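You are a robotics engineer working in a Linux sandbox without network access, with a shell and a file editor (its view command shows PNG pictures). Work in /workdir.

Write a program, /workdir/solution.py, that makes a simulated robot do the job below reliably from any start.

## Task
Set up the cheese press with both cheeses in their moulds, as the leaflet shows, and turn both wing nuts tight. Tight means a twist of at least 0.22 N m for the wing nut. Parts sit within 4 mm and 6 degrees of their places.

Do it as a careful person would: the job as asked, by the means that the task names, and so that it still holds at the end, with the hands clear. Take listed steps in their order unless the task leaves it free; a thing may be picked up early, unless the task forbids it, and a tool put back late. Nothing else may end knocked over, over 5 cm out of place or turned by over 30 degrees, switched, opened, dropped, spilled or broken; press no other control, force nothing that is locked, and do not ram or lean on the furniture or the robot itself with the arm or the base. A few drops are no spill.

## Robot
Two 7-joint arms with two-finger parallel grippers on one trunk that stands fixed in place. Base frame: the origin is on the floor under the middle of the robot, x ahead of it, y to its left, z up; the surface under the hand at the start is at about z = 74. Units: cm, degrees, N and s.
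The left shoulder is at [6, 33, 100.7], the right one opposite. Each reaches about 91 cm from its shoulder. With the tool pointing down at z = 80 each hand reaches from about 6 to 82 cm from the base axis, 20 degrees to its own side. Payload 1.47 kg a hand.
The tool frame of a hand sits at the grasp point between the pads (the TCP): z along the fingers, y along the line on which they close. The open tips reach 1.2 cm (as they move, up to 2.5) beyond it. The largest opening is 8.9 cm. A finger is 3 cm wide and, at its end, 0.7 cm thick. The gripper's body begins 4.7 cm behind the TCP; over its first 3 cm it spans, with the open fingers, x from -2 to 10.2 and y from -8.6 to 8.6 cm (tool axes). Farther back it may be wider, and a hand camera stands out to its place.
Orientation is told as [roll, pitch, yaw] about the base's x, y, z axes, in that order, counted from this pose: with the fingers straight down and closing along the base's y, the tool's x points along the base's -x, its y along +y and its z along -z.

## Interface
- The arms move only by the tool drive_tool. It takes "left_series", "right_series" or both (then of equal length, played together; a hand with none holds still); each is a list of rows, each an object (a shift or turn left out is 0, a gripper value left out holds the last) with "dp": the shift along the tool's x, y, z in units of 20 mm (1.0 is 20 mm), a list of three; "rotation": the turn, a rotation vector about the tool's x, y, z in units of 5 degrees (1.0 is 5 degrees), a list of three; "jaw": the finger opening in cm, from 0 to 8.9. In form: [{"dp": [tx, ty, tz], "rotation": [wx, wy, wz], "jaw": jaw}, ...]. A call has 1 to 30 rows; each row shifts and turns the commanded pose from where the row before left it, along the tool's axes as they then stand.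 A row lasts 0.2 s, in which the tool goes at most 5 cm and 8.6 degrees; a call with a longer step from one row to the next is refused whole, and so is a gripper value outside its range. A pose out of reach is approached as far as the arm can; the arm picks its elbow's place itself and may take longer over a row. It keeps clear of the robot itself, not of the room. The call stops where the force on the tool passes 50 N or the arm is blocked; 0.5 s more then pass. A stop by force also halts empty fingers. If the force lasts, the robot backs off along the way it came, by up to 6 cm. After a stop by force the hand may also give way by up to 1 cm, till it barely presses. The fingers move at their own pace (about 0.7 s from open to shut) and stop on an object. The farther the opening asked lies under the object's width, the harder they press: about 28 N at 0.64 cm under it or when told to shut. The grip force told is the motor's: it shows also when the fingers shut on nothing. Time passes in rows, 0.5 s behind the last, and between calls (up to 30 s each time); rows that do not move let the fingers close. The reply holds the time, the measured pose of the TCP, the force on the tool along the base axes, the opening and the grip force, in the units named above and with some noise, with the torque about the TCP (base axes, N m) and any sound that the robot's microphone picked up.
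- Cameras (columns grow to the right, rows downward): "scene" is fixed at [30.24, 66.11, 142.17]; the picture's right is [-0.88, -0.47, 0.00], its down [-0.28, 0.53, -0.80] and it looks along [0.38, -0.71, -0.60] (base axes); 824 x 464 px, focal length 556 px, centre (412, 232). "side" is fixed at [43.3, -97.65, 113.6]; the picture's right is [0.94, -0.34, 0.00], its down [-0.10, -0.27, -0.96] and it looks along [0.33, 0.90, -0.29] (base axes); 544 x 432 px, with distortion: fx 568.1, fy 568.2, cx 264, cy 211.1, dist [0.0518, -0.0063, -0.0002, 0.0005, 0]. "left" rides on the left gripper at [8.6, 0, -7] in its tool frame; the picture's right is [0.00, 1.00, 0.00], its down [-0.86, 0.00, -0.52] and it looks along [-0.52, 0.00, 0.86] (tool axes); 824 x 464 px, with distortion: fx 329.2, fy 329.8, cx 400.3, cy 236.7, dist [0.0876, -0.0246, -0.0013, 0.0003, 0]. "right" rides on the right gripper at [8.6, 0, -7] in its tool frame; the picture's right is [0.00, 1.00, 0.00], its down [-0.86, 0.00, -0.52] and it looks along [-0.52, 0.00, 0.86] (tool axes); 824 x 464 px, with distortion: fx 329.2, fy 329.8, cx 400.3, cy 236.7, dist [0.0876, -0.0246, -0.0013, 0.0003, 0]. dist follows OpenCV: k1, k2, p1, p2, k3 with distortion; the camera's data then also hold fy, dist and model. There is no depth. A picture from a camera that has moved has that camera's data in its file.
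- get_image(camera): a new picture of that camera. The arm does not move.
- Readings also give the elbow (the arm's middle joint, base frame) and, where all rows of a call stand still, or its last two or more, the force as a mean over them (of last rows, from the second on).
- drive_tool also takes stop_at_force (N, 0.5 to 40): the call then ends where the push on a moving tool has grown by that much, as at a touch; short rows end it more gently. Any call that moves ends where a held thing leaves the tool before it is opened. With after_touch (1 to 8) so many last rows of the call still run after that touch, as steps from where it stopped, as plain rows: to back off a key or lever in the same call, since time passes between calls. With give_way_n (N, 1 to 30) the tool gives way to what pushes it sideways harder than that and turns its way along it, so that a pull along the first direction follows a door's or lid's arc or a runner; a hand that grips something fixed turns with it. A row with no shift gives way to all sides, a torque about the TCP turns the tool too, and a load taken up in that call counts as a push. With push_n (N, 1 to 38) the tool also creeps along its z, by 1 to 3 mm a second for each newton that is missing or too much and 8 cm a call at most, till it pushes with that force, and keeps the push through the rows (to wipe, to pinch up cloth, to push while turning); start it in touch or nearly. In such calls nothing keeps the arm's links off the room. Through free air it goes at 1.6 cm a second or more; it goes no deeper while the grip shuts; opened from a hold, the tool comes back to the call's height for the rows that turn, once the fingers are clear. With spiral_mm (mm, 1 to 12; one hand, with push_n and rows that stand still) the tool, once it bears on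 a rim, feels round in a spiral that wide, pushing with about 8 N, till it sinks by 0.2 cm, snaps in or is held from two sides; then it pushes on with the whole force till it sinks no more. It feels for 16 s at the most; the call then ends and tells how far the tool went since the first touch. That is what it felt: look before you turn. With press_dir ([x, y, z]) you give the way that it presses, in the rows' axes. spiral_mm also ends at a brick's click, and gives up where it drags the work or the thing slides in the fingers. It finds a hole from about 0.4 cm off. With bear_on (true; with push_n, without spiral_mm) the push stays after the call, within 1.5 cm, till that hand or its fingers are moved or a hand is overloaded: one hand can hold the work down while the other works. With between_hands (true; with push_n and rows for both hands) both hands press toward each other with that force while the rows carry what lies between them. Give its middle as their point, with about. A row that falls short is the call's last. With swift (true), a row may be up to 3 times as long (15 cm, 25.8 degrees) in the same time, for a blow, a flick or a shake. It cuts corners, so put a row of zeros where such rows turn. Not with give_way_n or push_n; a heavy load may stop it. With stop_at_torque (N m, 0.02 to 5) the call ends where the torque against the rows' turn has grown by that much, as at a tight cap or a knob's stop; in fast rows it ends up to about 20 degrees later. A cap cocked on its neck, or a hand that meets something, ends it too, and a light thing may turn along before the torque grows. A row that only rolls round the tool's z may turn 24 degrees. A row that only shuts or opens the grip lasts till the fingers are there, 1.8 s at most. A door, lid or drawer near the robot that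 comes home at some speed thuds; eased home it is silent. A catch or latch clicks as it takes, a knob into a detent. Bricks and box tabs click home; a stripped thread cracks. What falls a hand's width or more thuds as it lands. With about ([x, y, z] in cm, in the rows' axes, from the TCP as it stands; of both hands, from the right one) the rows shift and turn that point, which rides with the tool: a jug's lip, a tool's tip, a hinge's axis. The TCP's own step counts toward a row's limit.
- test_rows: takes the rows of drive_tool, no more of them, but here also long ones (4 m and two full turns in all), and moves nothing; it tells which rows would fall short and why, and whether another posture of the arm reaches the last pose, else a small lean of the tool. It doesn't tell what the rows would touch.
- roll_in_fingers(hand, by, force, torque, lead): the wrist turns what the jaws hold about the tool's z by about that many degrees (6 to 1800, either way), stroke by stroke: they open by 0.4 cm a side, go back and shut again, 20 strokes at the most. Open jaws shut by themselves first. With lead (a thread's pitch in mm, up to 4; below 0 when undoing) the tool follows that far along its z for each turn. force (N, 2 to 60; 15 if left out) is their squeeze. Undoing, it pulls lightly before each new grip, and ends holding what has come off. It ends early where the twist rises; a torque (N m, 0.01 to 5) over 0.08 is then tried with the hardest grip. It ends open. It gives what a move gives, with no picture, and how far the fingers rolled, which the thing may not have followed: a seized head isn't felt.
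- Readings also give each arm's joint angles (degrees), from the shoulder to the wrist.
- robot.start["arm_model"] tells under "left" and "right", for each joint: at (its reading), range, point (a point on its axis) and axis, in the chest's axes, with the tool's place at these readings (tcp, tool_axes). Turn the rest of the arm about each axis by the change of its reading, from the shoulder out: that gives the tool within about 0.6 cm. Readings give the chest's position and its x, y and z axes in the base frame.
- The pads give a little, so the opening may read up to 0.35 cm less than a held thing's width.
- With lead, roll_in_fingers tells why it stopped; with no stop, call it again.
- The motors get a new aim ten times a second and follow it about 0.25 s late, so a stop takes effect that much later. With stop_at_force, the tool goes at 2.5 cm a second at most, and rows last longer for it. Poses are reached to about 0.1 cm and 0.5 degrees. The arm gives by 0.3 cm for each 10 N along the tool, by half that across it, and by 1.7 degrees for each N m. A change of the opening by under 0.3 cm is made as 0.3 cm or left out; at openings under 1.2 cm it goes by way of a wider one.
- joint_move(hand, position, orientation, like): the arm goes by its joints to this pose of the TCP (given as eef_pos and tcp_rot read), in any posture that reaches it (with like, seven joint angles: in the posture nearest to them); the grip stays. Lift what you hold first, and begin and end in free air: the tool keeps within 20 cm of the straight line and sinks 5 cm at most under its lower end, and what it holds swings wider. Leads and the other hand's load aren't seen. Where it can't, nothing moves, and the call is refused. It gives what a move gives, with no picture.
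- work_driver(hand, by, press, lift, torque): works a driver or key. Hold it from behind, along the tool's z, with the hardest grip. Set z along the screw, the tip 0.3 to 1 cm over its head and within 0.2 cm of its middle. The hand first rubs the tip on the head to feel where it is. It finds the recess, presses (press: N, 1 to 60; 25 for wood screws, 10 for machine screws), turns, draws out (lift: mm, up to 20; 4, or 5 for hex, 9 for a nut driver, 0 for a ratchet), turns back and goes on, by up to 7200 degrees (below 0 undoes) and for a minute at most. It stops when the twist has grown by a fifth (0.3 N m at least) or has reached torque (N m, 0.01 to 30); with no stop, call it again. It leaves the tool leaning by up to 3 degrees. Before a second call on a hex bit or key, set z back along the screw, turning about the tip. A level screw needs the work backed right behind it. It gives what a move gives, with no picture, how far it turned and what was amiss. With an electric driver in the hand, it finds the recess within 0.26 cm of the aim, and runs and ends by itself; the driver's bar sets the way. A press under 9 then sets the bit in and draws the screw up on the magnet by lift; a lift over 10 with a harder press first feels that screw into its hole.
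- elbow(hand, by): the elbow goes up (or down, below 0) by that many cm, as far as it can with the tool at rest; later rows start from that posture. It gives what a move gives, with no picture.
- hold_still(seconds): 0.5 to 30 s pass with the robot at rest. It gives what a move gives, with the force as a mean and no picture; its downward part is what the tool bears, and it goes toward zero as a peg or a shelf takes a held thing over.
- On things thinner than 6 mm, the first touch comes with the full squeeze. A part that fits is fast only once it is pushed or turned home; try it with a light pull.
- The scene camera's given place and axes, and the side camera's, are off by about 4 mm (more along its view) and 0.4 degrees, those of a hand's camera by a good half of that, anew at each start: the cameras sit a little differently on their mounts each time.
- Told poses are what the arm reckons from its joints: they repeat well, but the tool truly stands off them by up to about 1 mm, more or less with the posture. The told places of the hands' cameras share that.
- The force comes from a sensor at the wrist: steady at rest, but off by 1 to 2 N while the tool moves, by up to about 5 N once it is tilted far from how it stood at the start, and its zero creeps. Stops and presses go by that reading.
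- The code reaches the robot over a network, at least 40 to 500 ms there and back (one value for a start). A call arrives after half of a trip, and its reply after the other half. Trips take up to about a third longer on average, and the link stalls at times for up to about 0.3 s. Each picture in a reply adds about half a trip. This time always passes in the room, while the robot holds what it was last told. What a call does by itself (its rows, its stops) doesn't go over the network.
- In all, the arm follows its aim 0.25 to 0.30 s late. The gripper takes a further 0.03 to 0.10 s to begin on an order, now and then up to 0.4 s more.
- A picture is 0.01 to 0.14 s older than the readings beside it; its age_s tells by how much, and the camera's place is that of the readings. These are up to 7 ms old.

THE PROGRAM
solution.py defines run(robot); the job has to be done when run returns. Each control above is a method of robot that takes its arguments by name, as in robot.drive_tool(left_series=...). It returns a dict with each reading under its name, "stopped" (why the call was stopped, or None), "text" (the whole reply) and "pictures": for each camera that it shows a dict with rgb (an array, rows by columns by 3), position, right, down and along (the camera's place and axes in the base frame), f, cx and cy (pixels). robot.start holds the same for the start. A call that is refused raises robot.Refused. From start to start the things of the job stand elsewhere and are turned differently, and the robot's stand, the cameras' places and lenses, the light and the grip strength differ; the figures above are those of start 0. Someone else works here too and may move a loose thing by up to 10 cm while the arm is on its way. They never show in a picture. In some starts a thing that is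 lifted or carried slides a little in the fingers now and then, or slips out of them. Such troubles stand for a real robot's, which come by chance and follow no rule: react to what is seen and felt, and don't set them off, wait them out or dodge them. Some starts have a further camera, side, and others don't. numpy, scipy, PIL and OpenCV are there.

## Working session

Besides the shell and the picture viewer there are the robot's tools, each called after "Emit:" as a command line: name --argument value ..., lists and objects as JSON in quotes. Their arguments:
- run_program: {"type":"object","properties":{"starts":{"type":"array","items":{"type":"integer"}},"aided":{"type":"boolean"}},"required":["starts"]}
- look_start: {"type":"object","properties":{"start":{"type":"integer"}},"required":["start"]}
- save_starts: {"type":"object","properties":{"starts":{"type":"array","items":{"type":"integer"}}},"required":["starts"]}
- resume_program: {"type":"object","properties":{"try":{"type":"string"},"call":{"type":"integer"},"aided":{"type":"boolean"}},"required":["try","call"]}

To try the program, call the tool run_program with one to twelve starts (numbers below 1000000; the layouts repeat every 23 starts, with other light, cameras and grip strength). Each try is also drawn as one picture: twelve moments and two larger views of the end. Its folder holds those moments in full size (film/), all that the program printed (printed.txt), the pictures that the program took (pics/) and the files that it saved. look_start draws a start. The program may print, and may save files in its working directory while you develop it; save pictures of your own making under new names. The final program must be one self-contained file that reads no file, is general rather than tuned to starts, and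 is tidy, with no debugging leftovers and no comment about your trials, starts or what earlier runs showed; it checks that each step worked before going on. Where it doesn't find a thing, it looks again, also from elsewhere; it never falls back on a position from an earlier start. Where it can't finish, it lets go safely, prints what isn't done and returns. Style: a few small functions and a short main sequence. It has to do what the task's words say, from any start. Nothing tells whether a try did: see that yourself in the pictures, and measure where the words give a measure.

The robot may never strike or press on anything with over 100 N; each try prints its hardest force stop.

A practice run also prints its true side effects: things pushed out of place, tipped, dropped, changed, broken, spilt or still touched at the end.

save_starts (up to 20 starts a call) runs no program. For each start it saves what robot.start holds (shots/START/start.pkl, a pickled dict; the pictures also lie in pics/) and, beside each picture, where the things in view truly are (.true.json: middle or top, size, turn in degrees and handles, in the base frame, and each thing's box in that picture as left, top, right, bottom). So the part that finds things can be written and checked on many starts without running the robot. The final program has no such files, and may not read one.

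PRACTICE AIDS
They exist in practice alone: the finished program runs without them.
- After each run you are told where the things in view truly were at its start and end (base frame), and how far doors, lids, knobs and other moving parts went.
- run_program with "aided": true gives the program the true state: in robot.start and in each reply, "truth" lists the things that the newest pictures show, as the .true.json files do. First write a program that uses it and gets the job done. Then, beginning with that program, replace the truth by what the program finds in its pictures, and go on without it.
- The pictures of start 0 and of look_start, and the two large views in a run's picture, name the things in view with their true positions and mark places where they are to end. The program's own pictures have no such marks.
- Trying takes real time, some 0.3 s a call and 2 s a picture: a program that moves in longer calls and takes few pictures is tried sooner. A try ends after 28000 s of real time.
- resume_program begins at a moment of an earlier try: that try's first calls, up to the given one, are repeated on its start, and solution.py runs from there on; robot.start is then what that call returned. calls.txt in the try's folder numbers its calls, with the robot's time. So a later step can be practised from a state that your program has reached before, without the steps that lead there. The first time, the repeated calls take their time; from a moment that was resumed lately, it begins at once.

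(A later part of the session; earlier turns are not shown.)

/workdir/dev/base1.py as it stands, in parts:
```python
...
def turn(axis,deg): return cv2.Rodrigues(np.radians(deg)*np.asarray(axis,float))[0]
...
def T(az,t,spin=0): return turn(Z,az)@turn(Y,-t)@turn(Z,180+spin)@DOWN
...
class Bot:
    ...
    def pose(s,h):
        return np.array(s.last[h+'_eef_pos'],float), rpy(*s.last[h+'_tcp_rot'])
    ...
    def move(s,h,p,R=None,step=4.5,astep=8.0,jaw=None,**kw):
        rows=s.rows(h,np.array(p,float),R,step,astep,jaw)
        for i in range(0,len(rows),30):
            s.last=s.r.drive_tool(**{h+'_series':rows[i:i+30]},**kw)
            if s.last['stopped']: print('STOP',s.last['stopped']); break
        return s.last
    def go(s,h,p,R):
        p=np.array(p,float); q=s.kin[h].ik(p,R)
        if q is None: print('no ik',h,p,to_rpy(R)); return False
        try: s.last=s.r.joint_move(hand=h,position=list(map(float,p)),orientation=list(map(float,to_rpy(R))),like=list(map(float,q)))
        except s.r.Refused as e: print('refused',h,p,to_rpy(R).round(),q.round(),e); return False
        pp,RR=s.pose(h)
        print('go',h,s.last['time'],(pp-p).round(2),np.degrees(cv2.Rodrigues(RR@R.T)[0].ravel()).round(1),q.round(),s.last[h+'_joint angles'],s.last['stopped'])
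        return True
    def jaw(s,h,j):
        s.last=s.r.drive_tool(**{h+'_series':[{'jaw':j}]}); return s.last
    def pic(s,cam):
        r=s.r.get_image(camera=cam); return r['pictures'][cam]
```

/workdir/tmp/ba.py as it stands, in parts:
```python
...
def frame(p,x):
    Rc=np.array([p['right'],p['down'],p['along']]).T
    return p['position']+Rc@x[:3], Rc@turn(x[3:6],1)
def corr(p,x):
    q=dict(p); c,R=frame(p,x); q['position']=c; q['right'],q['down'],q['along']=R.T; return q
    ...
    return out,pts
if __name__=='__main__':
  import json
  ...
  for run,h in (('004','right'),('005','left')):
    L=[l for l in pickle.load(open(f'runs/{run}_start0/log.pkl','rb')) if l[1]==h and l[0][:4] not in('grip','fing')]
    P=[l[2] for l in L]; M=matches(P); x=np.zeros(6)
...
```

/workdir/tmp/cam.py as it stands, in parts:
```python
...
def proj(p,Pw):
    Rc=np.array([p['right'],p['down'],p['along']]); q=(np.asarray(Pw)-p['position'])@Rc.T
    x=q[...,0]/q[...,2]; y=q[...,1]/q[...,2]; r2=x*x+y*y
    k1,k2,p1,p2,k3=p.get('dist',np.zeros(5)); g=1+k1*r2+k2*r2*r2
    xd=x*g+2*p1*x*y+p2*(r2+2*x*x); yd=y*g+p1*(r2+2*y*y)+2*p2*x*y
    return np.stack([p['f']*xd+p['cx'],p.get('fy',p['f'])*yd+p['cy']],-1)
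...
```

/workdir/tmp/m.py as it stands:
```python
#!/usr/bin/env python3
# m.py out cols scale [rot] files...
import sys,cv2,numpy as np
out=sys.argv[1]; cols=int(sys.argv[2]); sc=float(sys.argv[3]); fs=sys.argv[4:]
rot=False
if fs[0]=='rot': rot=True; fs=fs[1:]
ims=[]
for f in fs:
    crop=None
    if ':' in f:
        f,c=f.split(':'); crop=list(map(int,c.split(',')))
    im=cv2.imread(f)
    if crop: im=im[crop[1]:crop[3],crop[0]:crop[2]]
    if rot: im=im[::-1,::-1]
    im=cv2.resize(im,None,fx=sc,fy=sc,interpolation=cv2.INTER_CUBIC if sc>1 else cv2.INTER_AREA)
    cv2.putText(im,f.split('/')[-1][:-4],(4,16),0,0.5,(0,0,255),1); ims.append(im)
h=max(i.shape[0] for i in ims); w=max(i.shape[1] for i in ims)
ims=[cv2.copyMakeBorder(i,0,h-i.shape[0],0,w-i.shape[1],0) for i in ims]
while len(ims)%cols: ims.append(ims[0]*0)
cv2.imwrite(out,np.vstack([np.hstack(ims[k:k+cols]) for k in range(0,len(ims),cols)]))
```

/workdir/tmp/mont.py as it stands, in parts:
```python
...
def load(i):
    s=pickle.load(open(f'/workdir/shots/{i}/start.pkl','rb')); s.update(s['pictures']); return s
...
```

View /workdir/tmp/a.png

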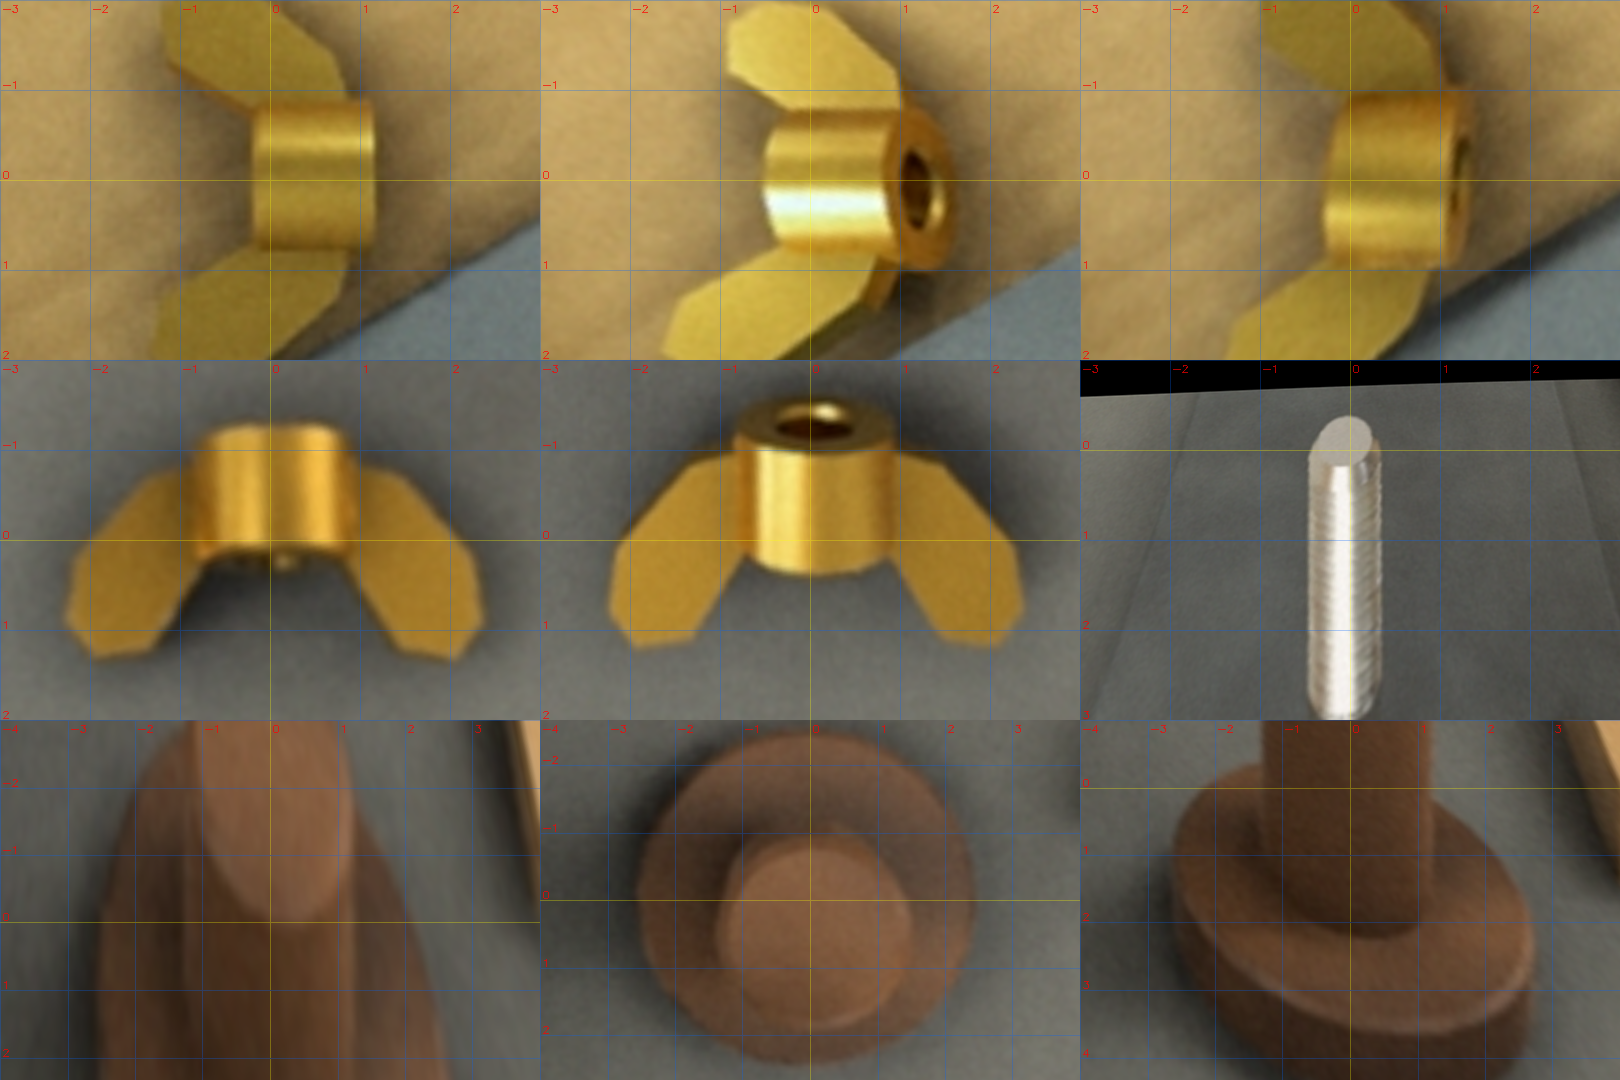

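```bash
cd /workdir; cat > tmp/fitdim.py <<'E'
from cam import *
from scipy.optimize import least_squares
from scipy.ndimage import map_coordinates
def unit(v): return v/np.linalg.norm(v,axis=-1,keepdims=True)
def circle(r,z,x=0,n=32):
    a=np.arange(n)*2*np.pi/n; return np.c_[x+r*np.cos(a),r*np.sin(a),np.full(n,z)]
def oblong(hx,hy,z,x=0,y=0): return np.array([[x+hx,y+hy,z],[x-hx,y+hy,z],[x-hx,y-hy,z],[x+hx,y-hy,z]],float)
def solid(*rings):
    v=np.array(rings,float); nxt=np.roll(v,-1,1); mid=v.mean((0,1))
    side=unit(np.cross(nxt[:-1]-v[:-1],v[1:]-v[:-1])); side*=np.sign(((v[:-1]-mid)*side).sum(-1,keepdims=True))
    up=unit(np.cross(v[0,1]-v[0,0],v[0,2]-v[0,1])); up*=np.sign(up@(v[-1,0]-v[0,0])); cap=np.broadcast_to(up,v[:1].shape)
    f=np.concatenate([-cap,side,cap])
    e=np.concatenate([np.stack([v,nxt,f[:-1],f[1:]],2),np.stack([v[:-1],v[1:],np.roll(side,1,1),side],2)]).reshape(-1,4,3)
    n=np.vstack([side.reshape(-1,3),-up,up]); o=np.vstack([v[:-1].reshape(-1,3),v[0,0],v[-1,0]])
    return e,np.c_[n,(n*o).sum(1)]
def drawn(pts,n=Z,closed=True):
    a=np.array(pts,float); b=np.roll(a,-1,0)
    if not closed: a,b=a[:-1],b[:-1]
    n=np.broadcast_to(n,a.shape); return np.stack([a,b,n,n],1)
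class Shape:
    def __init__(s,solids,marks=(),lines=(),cnt=None,gap=.3):
        E=np.concatenate([e for e,_ in solids]+list(marks)+list(lines)); s.planes=[p for _,p in solids]
        ridge=np.arange(len(E))>=len(E)-sum(map(len,lines))
        L=np.linalg.norm(E[:,1]-E[:,0],axis=1); s.cnt=np.maximum(1,np.round(L/gap)).astype(int) if cnt is None else cnt
        i=np.repeat(np.arange(len(E)),s.cnt); f=np.concatenate([(np.arange(c)+.5)/c for c in s.cnt])
        s.p=E[i,0]+(E[i,1]-E[i,0])*f[:,None]; s.t=unit(E[i,1]-E[i,0]); s.n1=E[i,2]; s.n2=E[i,3]; s.ridge=ridge[i]
        d=(s.n1*s.n2).sum(1); s.sharp=(d<.5)|(d>.999999)
    def seen(s,eye):
        v=eye-s.p; a=(v*s.n1).sum(1)>0; b=(v*s.n2).sum(1)>0
        i=np.flatnonzero((a!=b)|(a&b&s.sharp))
        return i[~hidden(s.planes,eye,s.p[i])]
def hidden(planes,eye,P,grow=-.02):
    out=np.zeros(len(P),bool)
    for pl in planes:
        num=pl[:,3]+grow-pl[:,:3]@eye; den=(P-eye)@pl[:,:3].T; den[abs(den)<1e-9]=1e-9; t=num/den
        out|=np.where(den<0,t,0).max(1)<np.where(den>0,t,1).min(1)
    return out
def lathe(*prof,x=0,n=32): return solid(*[circle(r,z,x,n) for r,z in prof])
def block(hx,hy,z0,z1,x=0,y=0): return solid(oblong(hx,hy,z0,x,y),oblong(hx,hy,z1,x,y))
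def mk(name,d,cnt=None):
    if name=='cheese': return Shape([lathe((d[0]-d[2],0),(d[0],d[3]),(d[0],d[1]-d[3]),(d[0]-d[2],d[1]))],cnt=cnt)
    if name=='mould': return Shape([lathe((d[0],0),(d[0],d[1]))],[drawn(circle(d[2],d[1]))],cnt=cnt)
    if name=='fol': return Shape([lathe((d[0]-d[4],0),(d[0],d[4]),(d[0],d[1])),lathe((d[2],d[1]),(d[2],d[3]))],cnt=cnt)
    if name=='bar': return Shape([block(d[0],d[1],0,1.6)],[drawn(circle(d[3],1.6,k*d[2],16)) for k in(-1,1)],cnt=cnt)
    if name=='drain':
        return Shape([block(8.8,3.8,0,d[0]),block(d[1],d[2],d[0],d[3])],[drawn(circle(r,d[7],k*d[4])) for k in(-1,1) for r in d[5:7]],
          [drawn([[k*d[4]-l,m*y,d[10]],[k*d[4]+l,m*y,d[10]]],closed=False) for k in(-1,1) for m in(-1,1) for y,l in((d[8],2.4),(d[9],1.9))],cnt=cnt)
    if name=='bed':
        g=[solid(oblong(hx,hy,d[0],x,y),oblong(hx,hy,d[0]+d[1],x,y)) for hx,hy,x,y in [(d[2],d[3],k*d[4],0) for k in(-1,1)]+[(d[5],d[2],k*d[6],m*d[7]) for k in(-1,1) for m in(-1,1)]]
        return Shape([block(13.7,6,0,d[0])]+g+[lathe((d[9],d[10]),(d[9],d[11]-.15),(d[9]-.12,d[11]),x=k*d[8],n=16) for k in(-1,1)],cnt=cnt)
    if name=='nut':
        w=np.array(d[4:]).reshape(-1,2)
        return Shape([lathe((d[0],0),(d[0],d[1]),n=24)]+[solid(*[np.c_[k*w[:,0],np.full(len(w),y),w[:,1]] for y in(-d[2],d[2])]) for k in(-1,1)],[drawn(circle(d[3],0,n=12),-Z),drawn(circle(d[3],d[1],n=12))],cnt=cnt,gap=.15)
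def feat(p):
    if 'lab' not in p: p['lab']=cv2.GaussianBlur(cv2.cvtColor(p['rgb'].astype(np.float32)/255,cv2.COLOR_RGB2Lab),(0,0),.7)
    return p['lab']
def measure(p,P,Tn,ridge,sig):
    uv=proj(p,P); t=unit(proj(p,P+.01*Tn)-uv); n=t[:,::-1]*[1,-1]
    s=np.arange(-3*sig-2,3*sig+2.01,.5)
    g=uv[:,None,None]+n[:,None,None]*s[:,None,None]+t[:,None,None]*np.array([-1.5,0,1.5])[:,None]
    g=g.reshape(len(P),-1,2).astype(np.float32)
    v=cv2.remap(feat(p),g[...,0],g[...,1],cv2.INTER_CUBIC,borderMode=cv2.BORDER_REPLICATE).reshape(len(P),-1,3,3).mean(2)
    e=np.linalg.norm(v[:,5:-3]-v[:,3:-5],axis=2); r=np.maximum(v[:,:-8,0]+v[:,8:,0]-2*v[:,4:-4,0],0)/2
    e=np.where(ridge[:,None],r,e); s=s[4:-4]
    pk=(e[:,1:-1]>e[:,:-2])&(e[:,1:-1]>=e[:,2:]); sc=pk*np.minimum(e[:,1:-1],6)*np.exp(-.5*(s[1:-1]/sig)**2)
    k=sc.argmax(1)+1; i=np.arange(len(P)); a,b,c=e[i,k-1],e[i,k],e[i,k+1]
    off=s[k]+.25*(a-c)/np.minimum(a-2*b+c,-1e-6); w=np.clip((b-.7)/3,0,1)*(sc.max(1)>0)
    return uv+n*np.clip(off,-20,20)[:,None],n,w
from ba import corr
FING=[block(1.6,1.5,-8,1.3,0,k*5.9)[1] for k in(-1,1)]+[block(1.6,2.5,-9,-2.5,0,k*6.5)[1] for k in(-1,1)]
def tool(p):
    Rc=np.array([p['right'],p['down'],p['along']]).T; M=np.array([[0,1,0],[-.8555,0,-.5179],[-.5179,0,.8555]]).T
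    R=Rc@M.T; return p['position']-R@[8.6,0,-7],R
if __name__=='__main__':
    Ls={h:[l[2] for l in pickle.load(open(f'runs/{run}_start0/log.pkl','rb')) if l[1]==h and l[0][:4] not in('grip','fing')] for run,h in (('004','right'),('005','left'))}
    pics=[(0,p) for p in Ls['right']]+[(1,p) for p in Ls['left']]
    D={'cheese':[2.45,3.6,.2,.2],'mould':[2.9,5.6,2.6],'fol':[2.5,1.2,1.2,4.8,.1],'bar':[13.6,1.6,11.6,.46],'drain':[1,.6,2.4,3.8,4.8,3.5,3.0,1.6,.6,1.8,1.0],
       'bed':[2.5,.4,.3,2,9.25,1,6.5,4.25,11.6,.4,12.2,15.1],'nut':[.9,1.3,.25,.42,.8,.25,1.45,.4,2.2,1.25,2.3,2.05,2,2.4,1.35,2.3,.8,1.3]}
    def lying(c,y): 
        R=turn(Z,y)@turn(X,90); return np.array(c)-1.2*R[:,2],R
    O=[('bed',[67.9,-11.1,74.9],turn(Z,87)),('drain',[50.1,-3.7,74.9],turn(Z,-9)),('bar',[77.5,-41,74.9],turn(Z,-17)),('mould',[73,11.3,74.9],np.eye(3)),('mould',[81.7,26.1,74.9],np.eye(3)),('cheese',[64,11.5,74.9],np.eye(3)),('fol',[74.5,-29.5,74.9],np.eye(3)),('fol',[63.8,-30.8,74.9],np.eye(3)),('nut',*lying([53.2,-24.6,75.8],83+180))]
    names=list(D); sl={};k=12
    for n in names: sl[n]=slice(k,k+len(D[n])); k+=len(D[n])
    x0=np.r_[.136,.026,-.125,-.119,-.103,.018,-.1,.2,-.08,-.15,.05,-.17,np.concatenate([D[n] for n in names]),np.zeros(6*len(O))]; x=x0.copy(); ko=k
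    cnt={n:mk(n,D[n]).cnt for n in names}
    pri=np.r_[np.full(12,1.),np.full(ko-12,10.),np.concatenate([[1,1,1,.1,.1,.1] if o[0]=='nut' else [1,1,100,100,100,.1] for o in O])]
    def poses(x): return [(np.array(o[1])+x[ko+6*i:ko+6*i+3],turn(x[ko+6*i+3:ko+6*i+6],1)@o[2]) for i,o in enumerate(O)]
    for it,sig in enumerate([3,2,1.5,1.5,1,1,1]):
        S={n:mk(n,x[sl[n]],cnt[n]) for n in names}; PS=poses(x); obs=[]
        for j,(h,p) in enumerate(pics):
            q=corr(p,x[6*h:6*h+6]); q['lab']=feat(p); tp,tR=tool(q)
            for i,o in enumerate(O):
                c,R=PS[i]; s=S[o[0]]
                if np.linalg.norm(c-q['position'])>38: continue
                id=s.seen((q['position']-c)@R); P=c+s.p[id]@R.T; uv=proj(q,P); dz=unit(P-q['position'])@q['along']
                ok=(dz>.55)&(uv[:,0]>8)&(uv[:,0]<816)&(uv[:,1]>8)&(uv[:,1]<456)&~hidden(FING,(q['position']-tp)@tR,(P-tp)@tR,.1)
                for i2,o2 in enumerate(O):
                    if i2!=i: c2,R2=PS[i2]; ok&=~hidden(S[o2[0]].planes,(q['position']-c2)@R2,(P-c2)@R2,.1)
                id=id[ok]
                if len(id)<10: continue
                tg,n,w=measure(q,P[ok],s.t[id]@R.T,s.ridge[id],sig); obs.append((j,i,id,tg,n,w))
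        def f(x):
            S={n:mk(n,x[sl[n]],cnt[n]) for n in names}; PS=poses(x); Q=[corr(p,x[6*h:6*h+6]) for h,p in pics]
            return np.concatenate([w*((proj(Q[j],PS[i][0]+S[O[i][0]].p[id]@PS[i][1].T)-tg)*n).sum(1) for j,i,id,tg,n,w in obs])
        r=f(x); J=np.array([(f(x+1e-3*e)-r)/1e-3 for e in np.eye(len(x))]).T; dx=np.zeros(len(x))
        for _ in range(6):
            W=1/(1+((r+J@dx)/(.4*sig))**2); dx=-np.linalg.solve(J.T@(J*W[:,None])+np.diag(pri**2),J.T@(W*r)+pri**2*(x-x0))
        x+=dx; print(it,len(r),np.median(abs(f(x))))
    np.set_printoptions(suppress=True,linewidth=200); print(x[:12].round(3))
    for n in names: print(n,x[sl[n]].round(3))
    for o,(c,R) in zip(O,poses(x)): print(o[0],c.round(2),Rot.from_matrix(R).as_euler('xyz',degrees=True).round(1))
    # per-view offsets
    S={n:mk(n,x[sl[n]],cnt[n]) for n in names}; PS=poses(x)
    for j,(h,p) in enumerate(pics):
        ob=[o for o in obs if o[0]==j]
        if not ob: continue
        g=lambda y: np.concatenate([w*((proj(corr(p,x[6*h:6*h+6]+y),PS[i][0]+S[O[i][0]].p[id]@PS[i][1].T)-tg)*n).sum(1) for j,i,id,tg,n,w in ob]+[y*[5,5,5,3,3,3]])
        s=least_squares(g,np.zeros(6),loss='cauchy',f_scale=.4); print(j,h,len(s.fun),s.x.round(2),np.median(abs(g(np.zeros(6)))).round(2),np.median(abs(s.fun)).round(2))
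E
time python3 tmp/fitdim.py
```

```text
0 28114 0.43578316607444434
1 28085 0.380077914430773
2 28120 0.33329316816620125
3 28083 0.31504953672525665
4 28078 0.28930928389815597
5 28091 0.2859941154768588
6 28110 0.286693782161315
[ 0.205  0.016 -0.159 -0.263 -0.161  0.005 -0.123  0.197 -0.062 -0.137  0.056 -0.208]
cheese [2.457 3.631 0.321 0.307]
mould [2.909 5.574 2.536]
fol [2.494 1.148 1.195 4.693 0.229]
bar [13.608  1.602 11.616  0.457]
drain [0.853 0.57  2.37  3.64  4.803 3.517 3.125 1.538 0.601 1.8   0.934]
bed [ 2.719  0.509  0.285  1.98   9.182  0.993  6.51   4.166 11.612  0.407 12.544 15.188]
nut [1.022 1.068 0.101 0.422 0.933 0.434 1.722 0.055 2.305 1.108 2.168 1.996 1.902 2.339 1.39  2.261 0.76  1.548]
bed [ 67.91 -11.09  74.88] [ 0.   0.  87.2]
drain [50.11 -3.71 74.98] [ 0.  -0.  -9.5]
bar [ 77.53 -40.98  74.9 ] [ -0.    0.  -16.6]
mould [73.   11.3  74.92] [ 0.  -0.   1.6]
mould [81.69 26.09 74.9 ] [ 0.  -0.   0.1]
cheese [64.01 11.5  74.9 ] [ 0.   0.  -0.5]
fol [ 74.52 -29.48  74.9 ] [-0.  -0.   3.2]
fol [ 63.79 -30.78  74.9 ] [ 0.  -0.  -1.3]
nut [ 54.36 -24.79  75.62] [ 90.   -2.9 -96.9]
0 0 828 [ 0.31  0.07 -0.03  0.1  -0.5  -0.01] 0.31 0.27
1 0 725 [ 0.05  0.24 -0.03  0.36 -0.11 -0.01] 0.37 0.26
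2 0 648 [ 0.22 -0.18 -0.05 -0.25 -0.35  0.04] 0.32 0.29
3 0 1018 [-0.06 -0.04  0.08 -0.04  0.13 -0.  ] 0.34 0.33
4 0 1003 [-0.06  0.17  0.03  0.14  0.11 -0.05] 0.51 0.26
5 0 1134 [-0.13  0.06  0.    0.1   0.22 -0.03] 0.4 0.23
6 0 946 [-0.02 -0.09 -0.05 -0.12 -0.04  0.02] 0.35 0.24
7 0 1024 [ 0.03 -0.02 -0.02 -0.03 -0.02 -0.03] 0.29 0.17
8 0 1351 [ 0.04 -0.01  0.01  0.01 -0.05  0.1 ] 0.3 0.19
9 0 999 [-0.08  0.03 -0.04  0.06  0.07 -0.05] 0.35 0.23
10 0 1195 [-0.02  0.02  0.03  0.12  0.01  0.02] 0.29 0.19
11 0 1136 [-0.03  0.02  0.03  0.06 -0.01  0.03] 0.32 0.2
12 0 1106 [-0.02  0.03  0.01  0.08  0.02  0.03] 0.18 0.18
13 0 731 [-0.    0.03  0.06  0.18  0.04  0.18] 0.42 0.27
14 0 912 [-0.04  0.14  0.    0.34  0.07 -0.01] 0.18 0.16
15 0 913 [-0.03  0.16  0.01  0.36  0.07 -0.03] 0.25 0.17
16 0 949 [-0.04  0.15 -0.01  0.31  0.06 -0.03] 0.34 0.17
17 0 1005 [-0.04  0.11  0.02  0.29  0.09  0.  ] 0.2 0.16
18 1 1057 [-0.01  0.    0.   -0.    0.02  0.01] 0.22 0.21
19 1 679 [ 0.01 -0.03  0.01 -0.04 -0.03  0.03] 0.17 0.15
20 1 457 [ 0.01 -0.05  0.04 -0.1   0.02  0.04] 0.25 0.14
21 1 875 [-0.04  0.04 -0.02  0.11  0.09  0.03] 0.28 0.24
22 1 711 [ 0.   -0.    0.02 -0.02 -0.02 -0.  ] 0.23 0.16
23 1 187 [ 0.15 -0.05 -0.09 -0.28 -0.35 -0.13] 0.29 0.11
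24 1 111 [-0.02  0.07  0.02 -0.07  0.07 -0.37] 0.14 0.09
25 1 413 [ 0.01 -0.09 -0.04 -0.16 -0.13  0.18] 0.42 0.17
26 1 420 [-0.04 -0.03 -0.04 -0.08  0.05  0.02] 0.3 0.21
27 1 380 [-0.05  0.03 -0.    0.09  0.13 -0.02] 0.25 0.24
28 1 487 [-0.02  0.07 -0.04  0.22  0.02 -0.09] 0.18 0.15
29 1 294 [-0.06 -0.01 -0.05 -0.04  0.16  0.07] 0.45 0.18
30 1 614 [ 0.03  0.08 -0.01  0.2  -0.02  0.05] 0.34 0.18
31 1 807 [ 0.01 -0.03 -0.02 -0.1  -0.04 -0.05] 0.2 0.15
32 1 986 [ 0.02 -0.01 -0.03 -0.02 -0.05  0.01] 0.19 0.18
33 1 973 [ 0.01  0.03 -0.06  0.08  0.03 -0.04] 0.25 0.13
34 1 1246 [ 0.03 -0.01 -0.02 -0.08 -0.04  0.02] 0.29 0.2
real	0m19.575s
user	0m20.352s
sys	0m0.506s
```

```bash
cd /workdir; python3 - <<'E'
import json,glob,numpy as np
out=[]
for i in range(23):
    seen={}
    for f in glob.glob(f'shots/{i}/pics/*.true.json'):
        for t in json.load(open(f))['things']:
            if t['name']=='wing nut': seen[tuple(t['centre'])]=t
    out.append((i,[(round(t['foot_top_z'][1]-t['foot_top_z'][0],1),t['tilt']) for t in seen.values()]))
print(out)
E
cat dev/base1.py > solution.py; cat >> solution.py <<'E'
def tip(w): return np.sqrt(5.5**2-(w/2-.9)**2)-3.0
def frame(z,x): z=z/np.linalg.norm(z); x=x-z*(x@z); x/=np.linalg.norm(x); return np.c_[x,np.cross(z,x),z]
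def run(robot):
    b=Bot(robot); h='right'
    def show(tag):
        r=b.last; n=[(t['centre'],t['yaw'],t['tilt']) for t in r['truth'] if t['name']=='wing nut' and t['centre'][1]<-10]
        print(tag,r['time'],r[h+'_eef_pos'],r[h+'_tcp_rot'],r[h+'_finger_gap'],r[h+'_grasp_force'],r[h+'_contact_force'],r[h+'_ft_torque'],r['stopped'],n, [l for l in r['text'].split('\n') if not l.startswith(('time','left','right','chest'))])
    def rows(rs,**kw): b.last=robot.drive_tool(right_series=rs,**kw)
    a=turn(Z,-7)@X; c=np.array([53.2,-24.6,75.8]); o=c-1.2*a
    al=30; z=-np.cos(np.radians(al))*Z-np.sin(np.radians(al))*a; R=frame(z,a)
    corner=o+2.85*a+Z*(-.9+.05); p=corner-R@[1.5,0,tip(4.6)]
    b.go(h,[50,-25,100],R); b.jaw(h,6); b.go(h,p+5*Z,R); b.pic(h); b.move(h,p+.3*Z,R); show('low'); b.pic(h)
    b.move(h,p-.6*Z,R,step=.1,stop_at_force=3); show('touch')
    b.move(h,b.pose(h)[0]+.25*Z,R); show('up')
    b.jaw(h,0); show('grip'); b.pic(h)
    pg=b.pose(h)[0]; rel=R.T@(o-pg)
    b.move(h,pg+6*Z,R); show('lift'); b.pic(h)
    w=np.cross(Z,a); R2=turn(w,-90)@R; print(turn(w,-90)@a)
    spot=np.array([55,-25,74.9]); p2=spot-R2@rel
    b.go(h,p2+6*Z,R2); show('turned'); b.pic(h)
    b.move(h,p2+.5*Z,R2); b.move(h,p2-.5*Z,R2,step=.1,stop_at_force=2); show('down'); print(p2); b.pic(h)
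    b.jaw(h,6); show('open'); b.move(h,p2+6*Z,R2); show('away'); b.pic(h)
    n=[t for t in b.last['truth'] if t['name']=='wing nut' and t['centre'][1]<-10][0]
    R3=frame(-Z,-(turn(Z,n['yaw'] if n['yaw']>0 else n['yaw']+180)@X)); p3=np.r_[n['centre'][:2],74.9+.3+2.5]
    b.jaw(h,3.5); b.go(h,p3+5*Z,R3); b.pic(h); b.move(h,p3,R3); b.jaw(h,0); show('regrip'); b.pic(h)
    b.move(h,p3+20*Z,R3); 
    rod=np.array([67.34,-22.68,90]); R4=T(10,0,-90)
    b.go(h,rod+Z*(2.8+1),R4); show('over'); b.pic(h)
    b.move(h,rod+Z*(2.8-1),R4,step=.1,stop_at_force=3); show('on'); b.pic(h)
    rows([{'dp':[0,0,0]}]*5,push_n=5); show('push')
    for k in range(8):
        rows([{'rotation':[0,0,3]}]*2,push_n=5); show('turn')
    b.pic(h); b.jaw(h,5.6); show('open'); b.pic(h); b.pic('side')
E
```

```text
[(0, [(3.1, 90), (1.8, 90)]), (1, [(1.8, 90), (2.9, 131)]), (2, [(1.8, 90), (1.8, 90)]), (3, [(1.8, 90), (1.8, 90)]), (4, [(1.8, 90), (1.8, 90)]), (5, [(1.8, 90), (1.8, 90)]), (6, [(1.8, 90), (1.8, 90)]), (7, [(1.8, 90), (1.8, 90)]), (8, [(1.8, 90), (1.8, 90)]), (9, [(3.1, 90), (1.8, 90)]), (10, [(3.1, 90), (1.8, 90)]), (11, [(1.8, 90), (1.8, 90)]), (12, [(3.1, 90), (1.8, 90)]), (13, [(1.8, 90), (1.8, 90)]), (14, [(1.8, 90), (1.8, 90)]), (15, [(2.1, 83), (1.8, 90)]), (16, [(1.8, 90), (1.8, 90)]), (17, [(3.1, 90), (3.1, 90)]), (18, [(1.8, 90), (1.8, 90)]), (19, [(1.8, 90), (3.1, 90)]), (20, [(1.8, 90), (1.8, 90)]), (21, [(1.8, 90), (1.8, 90)]), (22, [(1.8, 90), (1.8, 90)])]
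```

Emit:
run_program --starts '[0]' --aided true

```text
start 0: the program ran to its end; ended at 54 s after 44 calls; force stops 1, the hardest at 81 N; side effects: none; picture: runs/006_start0/film.png
truly, at the start (base frame, cm): press bed middle [67.9, -11.1, 82.4], turned 87.0 degrees; drain board middle [50.1, -3.7, 76.8], turned -9.0 degrees; cheese mould middle [73.0, 11.3, 77.7], turned 93.0 degrees; small round cheese middle [64.0, 11.5, 76.7], turned -90.0 degrees; follower middle [74.5, -29.5, 77.3], turned -90.0 degrees; cheese mould middle [81.7, 26.1, 77.7], turned -3.0 degrees; small round cheese middle [63.1, 28.0, 76.7], turned -120.0 degrees; follower middle [63.8, -30.8, 77.3], turned -68.0 degrees; press bar middle [77.5, -41.0, 75.7], turned -17.0 degrees; wing nut middle [46.5, 6.9, 74.9], turned -31.0 degrees; wing nut middle [53.2, -24.6, 75.8], turned 83.0 degrees; cheese press parts board middle [65.5, -9.5, 74.4], turned -90.0 degrees
truly, at the end (base frame, cm): press bed middle [69.5, -6.0, 82.4], turned 95.0 degrees; drain board middle [50.2, -2.7, 76.8], turned -9.0 degrees; cheese mould middle [73.0, 12.3, 77.7], turned 93.0 degrees; small round cheese middle [64.0, 12.5, 76.7], turned -90.0 degrees; follower middle [74.6, -28.4, 77.3], turned -90.0 degrees; cheese mould middle [81.7, 27.1, 77.7], turned -3.0 degrees; small round cheese middle [63.1, 29.0, 76.7], turned -120.0 degrees; follower middle [63.9, -29.8, 77.3], turned -68.0 degrees; press bar middle [77.6, -39.9, 75.7], turned -17.0 degrees; wing nut middle [46.5, 6.9, 74.9], turned -31.0 degrees; wing nut middle [67.9, -23.6, 75.8], turned -4.0 degrees; cheese press parts board middle [65.6, -8.3, 74.4], turned -90.0 degrees; cheese press leaflet middle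 [93.0, -9.8, 87.3], turned -89.0 degrees
mmanded pose is now the measured one
regrip 32.5 [59.71, -17.32, 77.85] [0.1, 0.0, 147.8] 2.03 27.8 [0.9, 0.2, 2.2] [0.16, 0.07, -0.02] None [([59.2, -16.6, 75.8], 130.0, 121)] ['stops so far: 1, the hardest at 81 N']
go right 36.4 [-0.01  0.05 -0.01] [-0.1 -0.2  0. ] [ 9. 31.  1. 79. -0. 70. 90.] [9.7, 31.2, -0.1, 79.0, -0.1, 69.5, 89.6] None
over 36.4 [67.33, -22.63, 93.79] [-0.2, 0.1, 100.0] 2.03 28.0 [0.2, 0.0, 0.5] [-0.01, 0.02, -0.01] None [([67.6, -21.8, 91.7], 82.0, 120)] ['stops so far: 1, the hardest at 81 N']
on 41.4 [67.3, -22.66, 91.73] [0.3, 0.2, 100.1] 2.03 28.0 [0.4, -0.3, -0.2] [0.04, 0.06, 0.01] None [([67.6, -21.8, 89.6], 82.0, 121)] ['stops so far: 1, the hardest at 81 N']
push 43.6 [67.27, -22.69, 90.5] [0.2, 0.3, 100.1] 2.03 27.8 [0.3, -0.1, -0.3] [0.01, 0.05, 0.01] None [([67.6, -21.9, 88.4], 82.0, 121)] ['stops so far: 1, the hardest at 81 N']
turn 44.7 [67.29, -22.73, 90.01] [0.3, 0.2, 70.0] 2.03 27.4 [0.1, -0.3, -0.4] [0.05, 0.02, 0.0] None [([68.0, -22.2, 87.9], 51.0, 121)] ['stops so far: 1, the hardest at 81 N']
turn 45.9 [67.29, -22.68, 89.55] [0.3, 0.2, 40.1] 2.03 27.4 [0.0, -0.5, -0.6] [0.09, 0.0, -0.01] None [([68.2, -22.6, 87.4], 22.0, 121)] ['stops so far: 1, the hardest at 81 N']
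turn 47.1 [67.27, -22.65, 89.15] [0.1, 0.2, 9.7] 2.03 28.0 [0.1, -0.2, 0.0] [0.03, 0.02, 0.0] None [([68.1, -23.0, 87.0], -9.0, 121)] ['stops so far: 1, the hardest at 81 N']
turn 48.3 [67.3, -22.55, 88.67] [-0.1, 0.0, -19.2] 2.03 27.6 [0.2, -0.1, -0.9] [0.01, 0.04, 0.0] None [([67.9, -23.3, 86.6], -38.0, 120)] ['stops so far: 1, the hardest at 81 N']
turn 49.2 [67.29, -22.69, 88.73] [-0.1, 0.1, -19.3] 2.03 27.9 [0.3, -0.7, -0.3] [0.12, 0.05, 0.0] None [([67.9, -23.5, 86.7], -38.0, 120)] ['stops so far: 1, the hardest at 81 N']
turn 50.2 [67.29, -22.69, 88.73] [-0.1, 0.1, -19.3] 2.03 27.9 [0.1, -0.7, -0.3] [0.1, 0.03, 0.0] None [([67.9, -23.5, 86.7], -38.0, 120)] ['stops so far: 1, the hardest at 81 N']
turn 51.1 [67.29, -22.69, 88.73] [-0.1, 0.1, -19.3] 2.03 27.6 [0.5, -0.7, -0.2] [0.1, 0.08, -0.01] None [([67.9, -23.5, 86.7], -38.0, 120)] ['stops so far: 1, the hardest at 81 N']
turn 52.0 [67.29, -22.69, 88.73] [-0.1, 0.1, -19.3] 2.03 27.7 [0.5, -0.7, -0.1] [0.1, 0.08, 0.0] None [([67.9, -23.5, 86.7], -38.0, 120)] ['stops so far: 1, the hardest at 81 N']
open 53.6 [67.29, -22.69, 88.73] [-0.1, 0.1, -19.3] 5.62 0.1 [0.3, -0.7, -0.1] [0.11, 0.05, 0.0] None [([67.9, -23.6, 75.8], -4.0, 90)] ['heard: thud', 'stops so far: 1, the hardest at 81 N']
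```

```bash
cd /workdir; R=$(ls -d runs/* | tail -1); cut -c1-330 $R/printed.txt | grep -v '^go' | head -14; P=$R/pics;  python3 tmp/m.py tmp/a.png 4 1.2 $(for f in $(ls $P/*png | grep -v /000 | grep right); do echo $f:230,180,570,440; done)
```

```text
low 8.0 [54.81, -24.73, 78.09] [-0.2, -29.7, 173.0] 6.01 0.1 [0.4, 0.5, 0.3] [-0.06, 0.03, 0.03] None [([53.2, -24.6, 75.8], 83.0, 90)] []
STOP stopped in row 9 (right hand): the force on the tool changed by as much as was asked; the commanded pose now lies on the row's line, as far along as the tool got
touch 10.7 [54.69, -24.8, 77.54] [-0.1, -29.6, 173.0] 6.01 0.5 [0.1, 0.4, 0.3] [-0.07, 0.02, 0.03] stopped in row 9 (right hand): the force on the tool changed by as much as was asked; the commanded pose now lies on the row's line, as far along as the tool got [([53.3, -24.3, 75.8], 83.0, 90)] ["stopped in row 9 (right hand): th
up 11.6 [54.67, -24.77, 77.77] [0.2, -30.1, 172.8] 6.01 0.1 [0.3, 0.4, -0.4] [-0.03, 0.05, 0.03] None [([53.3, -24.3, 75.8], 83.0, 90)] []
grip 13.2 [54.87, -24.84, 78.04] [0.1, -30.6, 172.8] 1.33 28.1 [0.9, -0.8, 4.3] [0.01, 0.19, 0.01] None [([52.3, -23.7, 75.8], 128.0, 87)] []
lift 14.6 [54.62, -24.84, 83.74] [-0.1, -29.7, 173.1] 1.29 27.9 [-0.3, 0.6, -1.0] [-0.07, 0.0, 0.03] None [([52.2, -23.6, 81.5], 123.0, 82)] []
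[ 2.78888113e-16 -4.51235719e-17  1.00000000e+00]
turned 17.3 [61.41, -17.84, 78.53] [-2.5, 14.8, 160.8] 0.0 20.3 [-0.9, 0.1, 0.0] [-0.01, -0.11, -0.01] stopped (right hand): the held thing left the tool; the commanded pose is now the measured one [([59.6, -17.2, 75.8], 148.0, 90)] ['stopped (right hand): the held thing left the tool; the commanded pose is now the measured one'
STOP stopped in row 13 (right hand): the force on the tool changed by as much as was asked; the commanded pose now lies on the row's line, as far along as the tool got
down 22.9 [52.85, -24.75, 77.42] [0.0, 60.4, 173.2] 0.0 19.9 [-0.3, -0.7, 1.3] [0.05, 0.11, 0.11] stopped in row 13 (right hand): the force on the tool changed by as much as was asked; the commanded pose now lies on the row's line, as far along as the tool got [([59.6, -17.2, 75.8], 148.0, 90)] ["stopped in row 13 (right hand): 
[ 52.77246906 -24.76144338  77.78680072]
open 24.7 [52.91, -24.81, 77.39] [0.1, 60.4, 173.2] 5.97 0.1 [-0.3, -1.2, 0.8] [0.08, 0.11, 0.17] None [([59.6, -17.2, 75.8], 148.0, 90)] []
away 25.8 [52.68, -24.81, 83.75] [-0.2, 59.8, 172.9] 5.97 0.1 [-0.2, -0.9, 0.6] [0.06, 0.09, 0.13] None [([59.6, -17.2, 75.8], 148.0, 90)] []
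regrip 32.5 [59.71, -17.32, 77.85] [0.1, 0.0, 147.8] 2.03 27.8 [0.9, 0.2, 2.2] [0.16, 0.07, -0.02] None [([59.2, -16.6, 75.8], 130.0, 121)] ['stops so far: 1, the hardest at 81 N']
```

View /workdir/tmp/a.png

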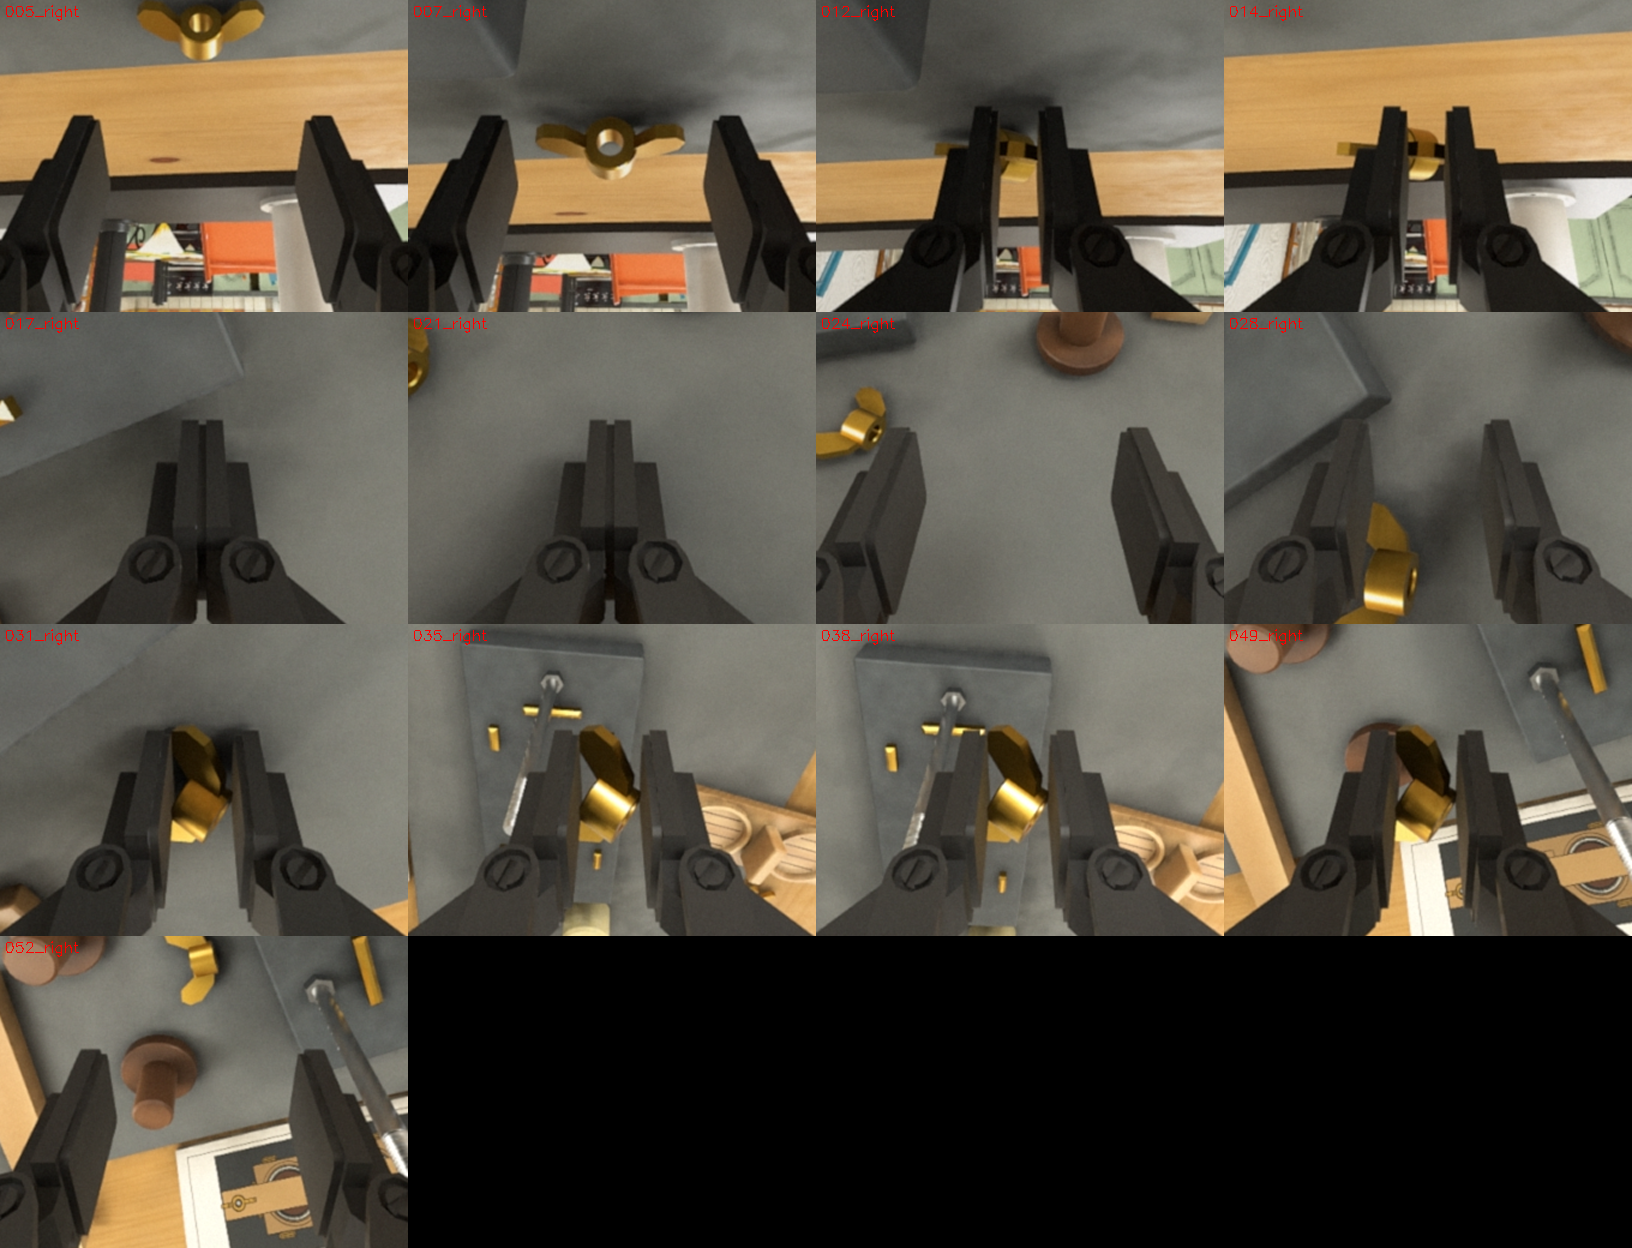

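```bash
cd /workdir; cat dev/base1.py > solution.py; cat >> solution.py <<'E'
def tip(w): return np.sqrt(5.5**2-(w/2-.9)**2)-3.0
def frame(z,x): z=z/np.linalg.norm(z); x=x-z*(x@z); x/=np.linalg.norm(x); return np.c_[x,np.cross(z,x),z]
def run(robot):
    b=Bot(robot); h='right'
    def nut(): return [t for t in b.last['truth'] if t['name']=='wing nut' and t['centre'][1]<-10][0]
    def show(tag):
        r=b.last; n=[(t['centre'],t['yaw'],t['tilt']) for t in r['truth'] if t['name']=='wing nut' and t['centre'][1]<-10]
        print(tag,r['time'],r[h+'_eef_pos'],r[h+'_tcp_rot'],r[h+'_finger_gap'],r[h+'_grasp_force'],r[h+'_contact_force'],r[h+'_ft_torque'],n, [l for l in r['text'].split('\n') if not l.startswith(('time','left','right','chest'))])
    def rows(rs,**kw): b.last=robot.drive_tool(right_series=rs,**kw)
    a=turn(Z,-7)@X; c=np.array([53.2,-24.6,75.8]); o=c-1.2*a
    R=frame(-Z,a)
    p=o+2.3*a+Z*(-.9+tip(6))
    b.go(h,[50,-25,100],R); b.jaw(h,6); b.go(h,p+5*Z,R); b.move(h,p+.3*Z,R); show('low')
    b.move(h,p-.6*Z,R,step=.1,stop_at_force=2); show('touch')
    b.move(h,b.pose(h)[0]+.3*Z,R); show('up'); b.pic(h)
    b.jaw(h,0); show('grip'); b.pic(h)
    if b.last[h+'_finger_gap']<4: return
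    pg=b.pose(h)[0]; rel=R.T@(o-pg)
    b.move(h,pg+6*Z,R); show('lift'); b.pic(h)
    w=np.cross(Z,a); R2=turn(w,-68)@R
    spot=np.array([52,-25,74.9+.34]); p2=spot-R2@rel
    b.go(h,p2+6*Z,R2); show('turned'); b.pic(h)
    b.move(h,p2+.4*Z,R2); b.move(h,p2-.2*Z,R2,step=.1,stop_at_force=1.5); show('down'); print(p2); b.pic(h)
    b.jaw(h,6); show('open'); b.move(h,p2+10*Z,R2); show('away'); b.pic(h)
    n=nut()
    if n['tilt']>5: return
    R3=frame(-Z,-(turn(Z,n['yaw'] if n['yaw']>0 else n['yaw']+180)@X)); p3=np.r_[n['centre'][:2],74.9+.3+2.5]
    b.jaw(h,3.5); b.go(h,p3+10*Z,R3); b.pic(h); b.move(h,p3,R3); b.jaw(h,0); show('regrip'); b.pic(h)
    b.move(h,p3+20*Z,R3); 
    rod=np.array([67.34,-22.68,90]); R4=T(10,0,-120)
    b.go(h,rod+Z*(2.8+1),R4); show('over'); b.pic(h)
    b.move(h,rod+Z*(2.8-1),R4,step=.1,stop_at_force=2); show('on'); b.pic(h)
    rows([{'dp':[0,0,0]}]*5,push_n=5); show('push')
    print(b.last[h+'_joint angles'])
    for k in range(8):
        rows([{'rotation':[0,0,-3]}]*2,push_n=5); show('back')
    for k in range(8):
        rows([{'rotation':[0,0,3]}]*2,push_n=5); show('turn')
    b.pic(h); b.jaw(h,5.6); show('open'); b.pic(h); b.pic('side')
E
```

```text
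(no output)
```

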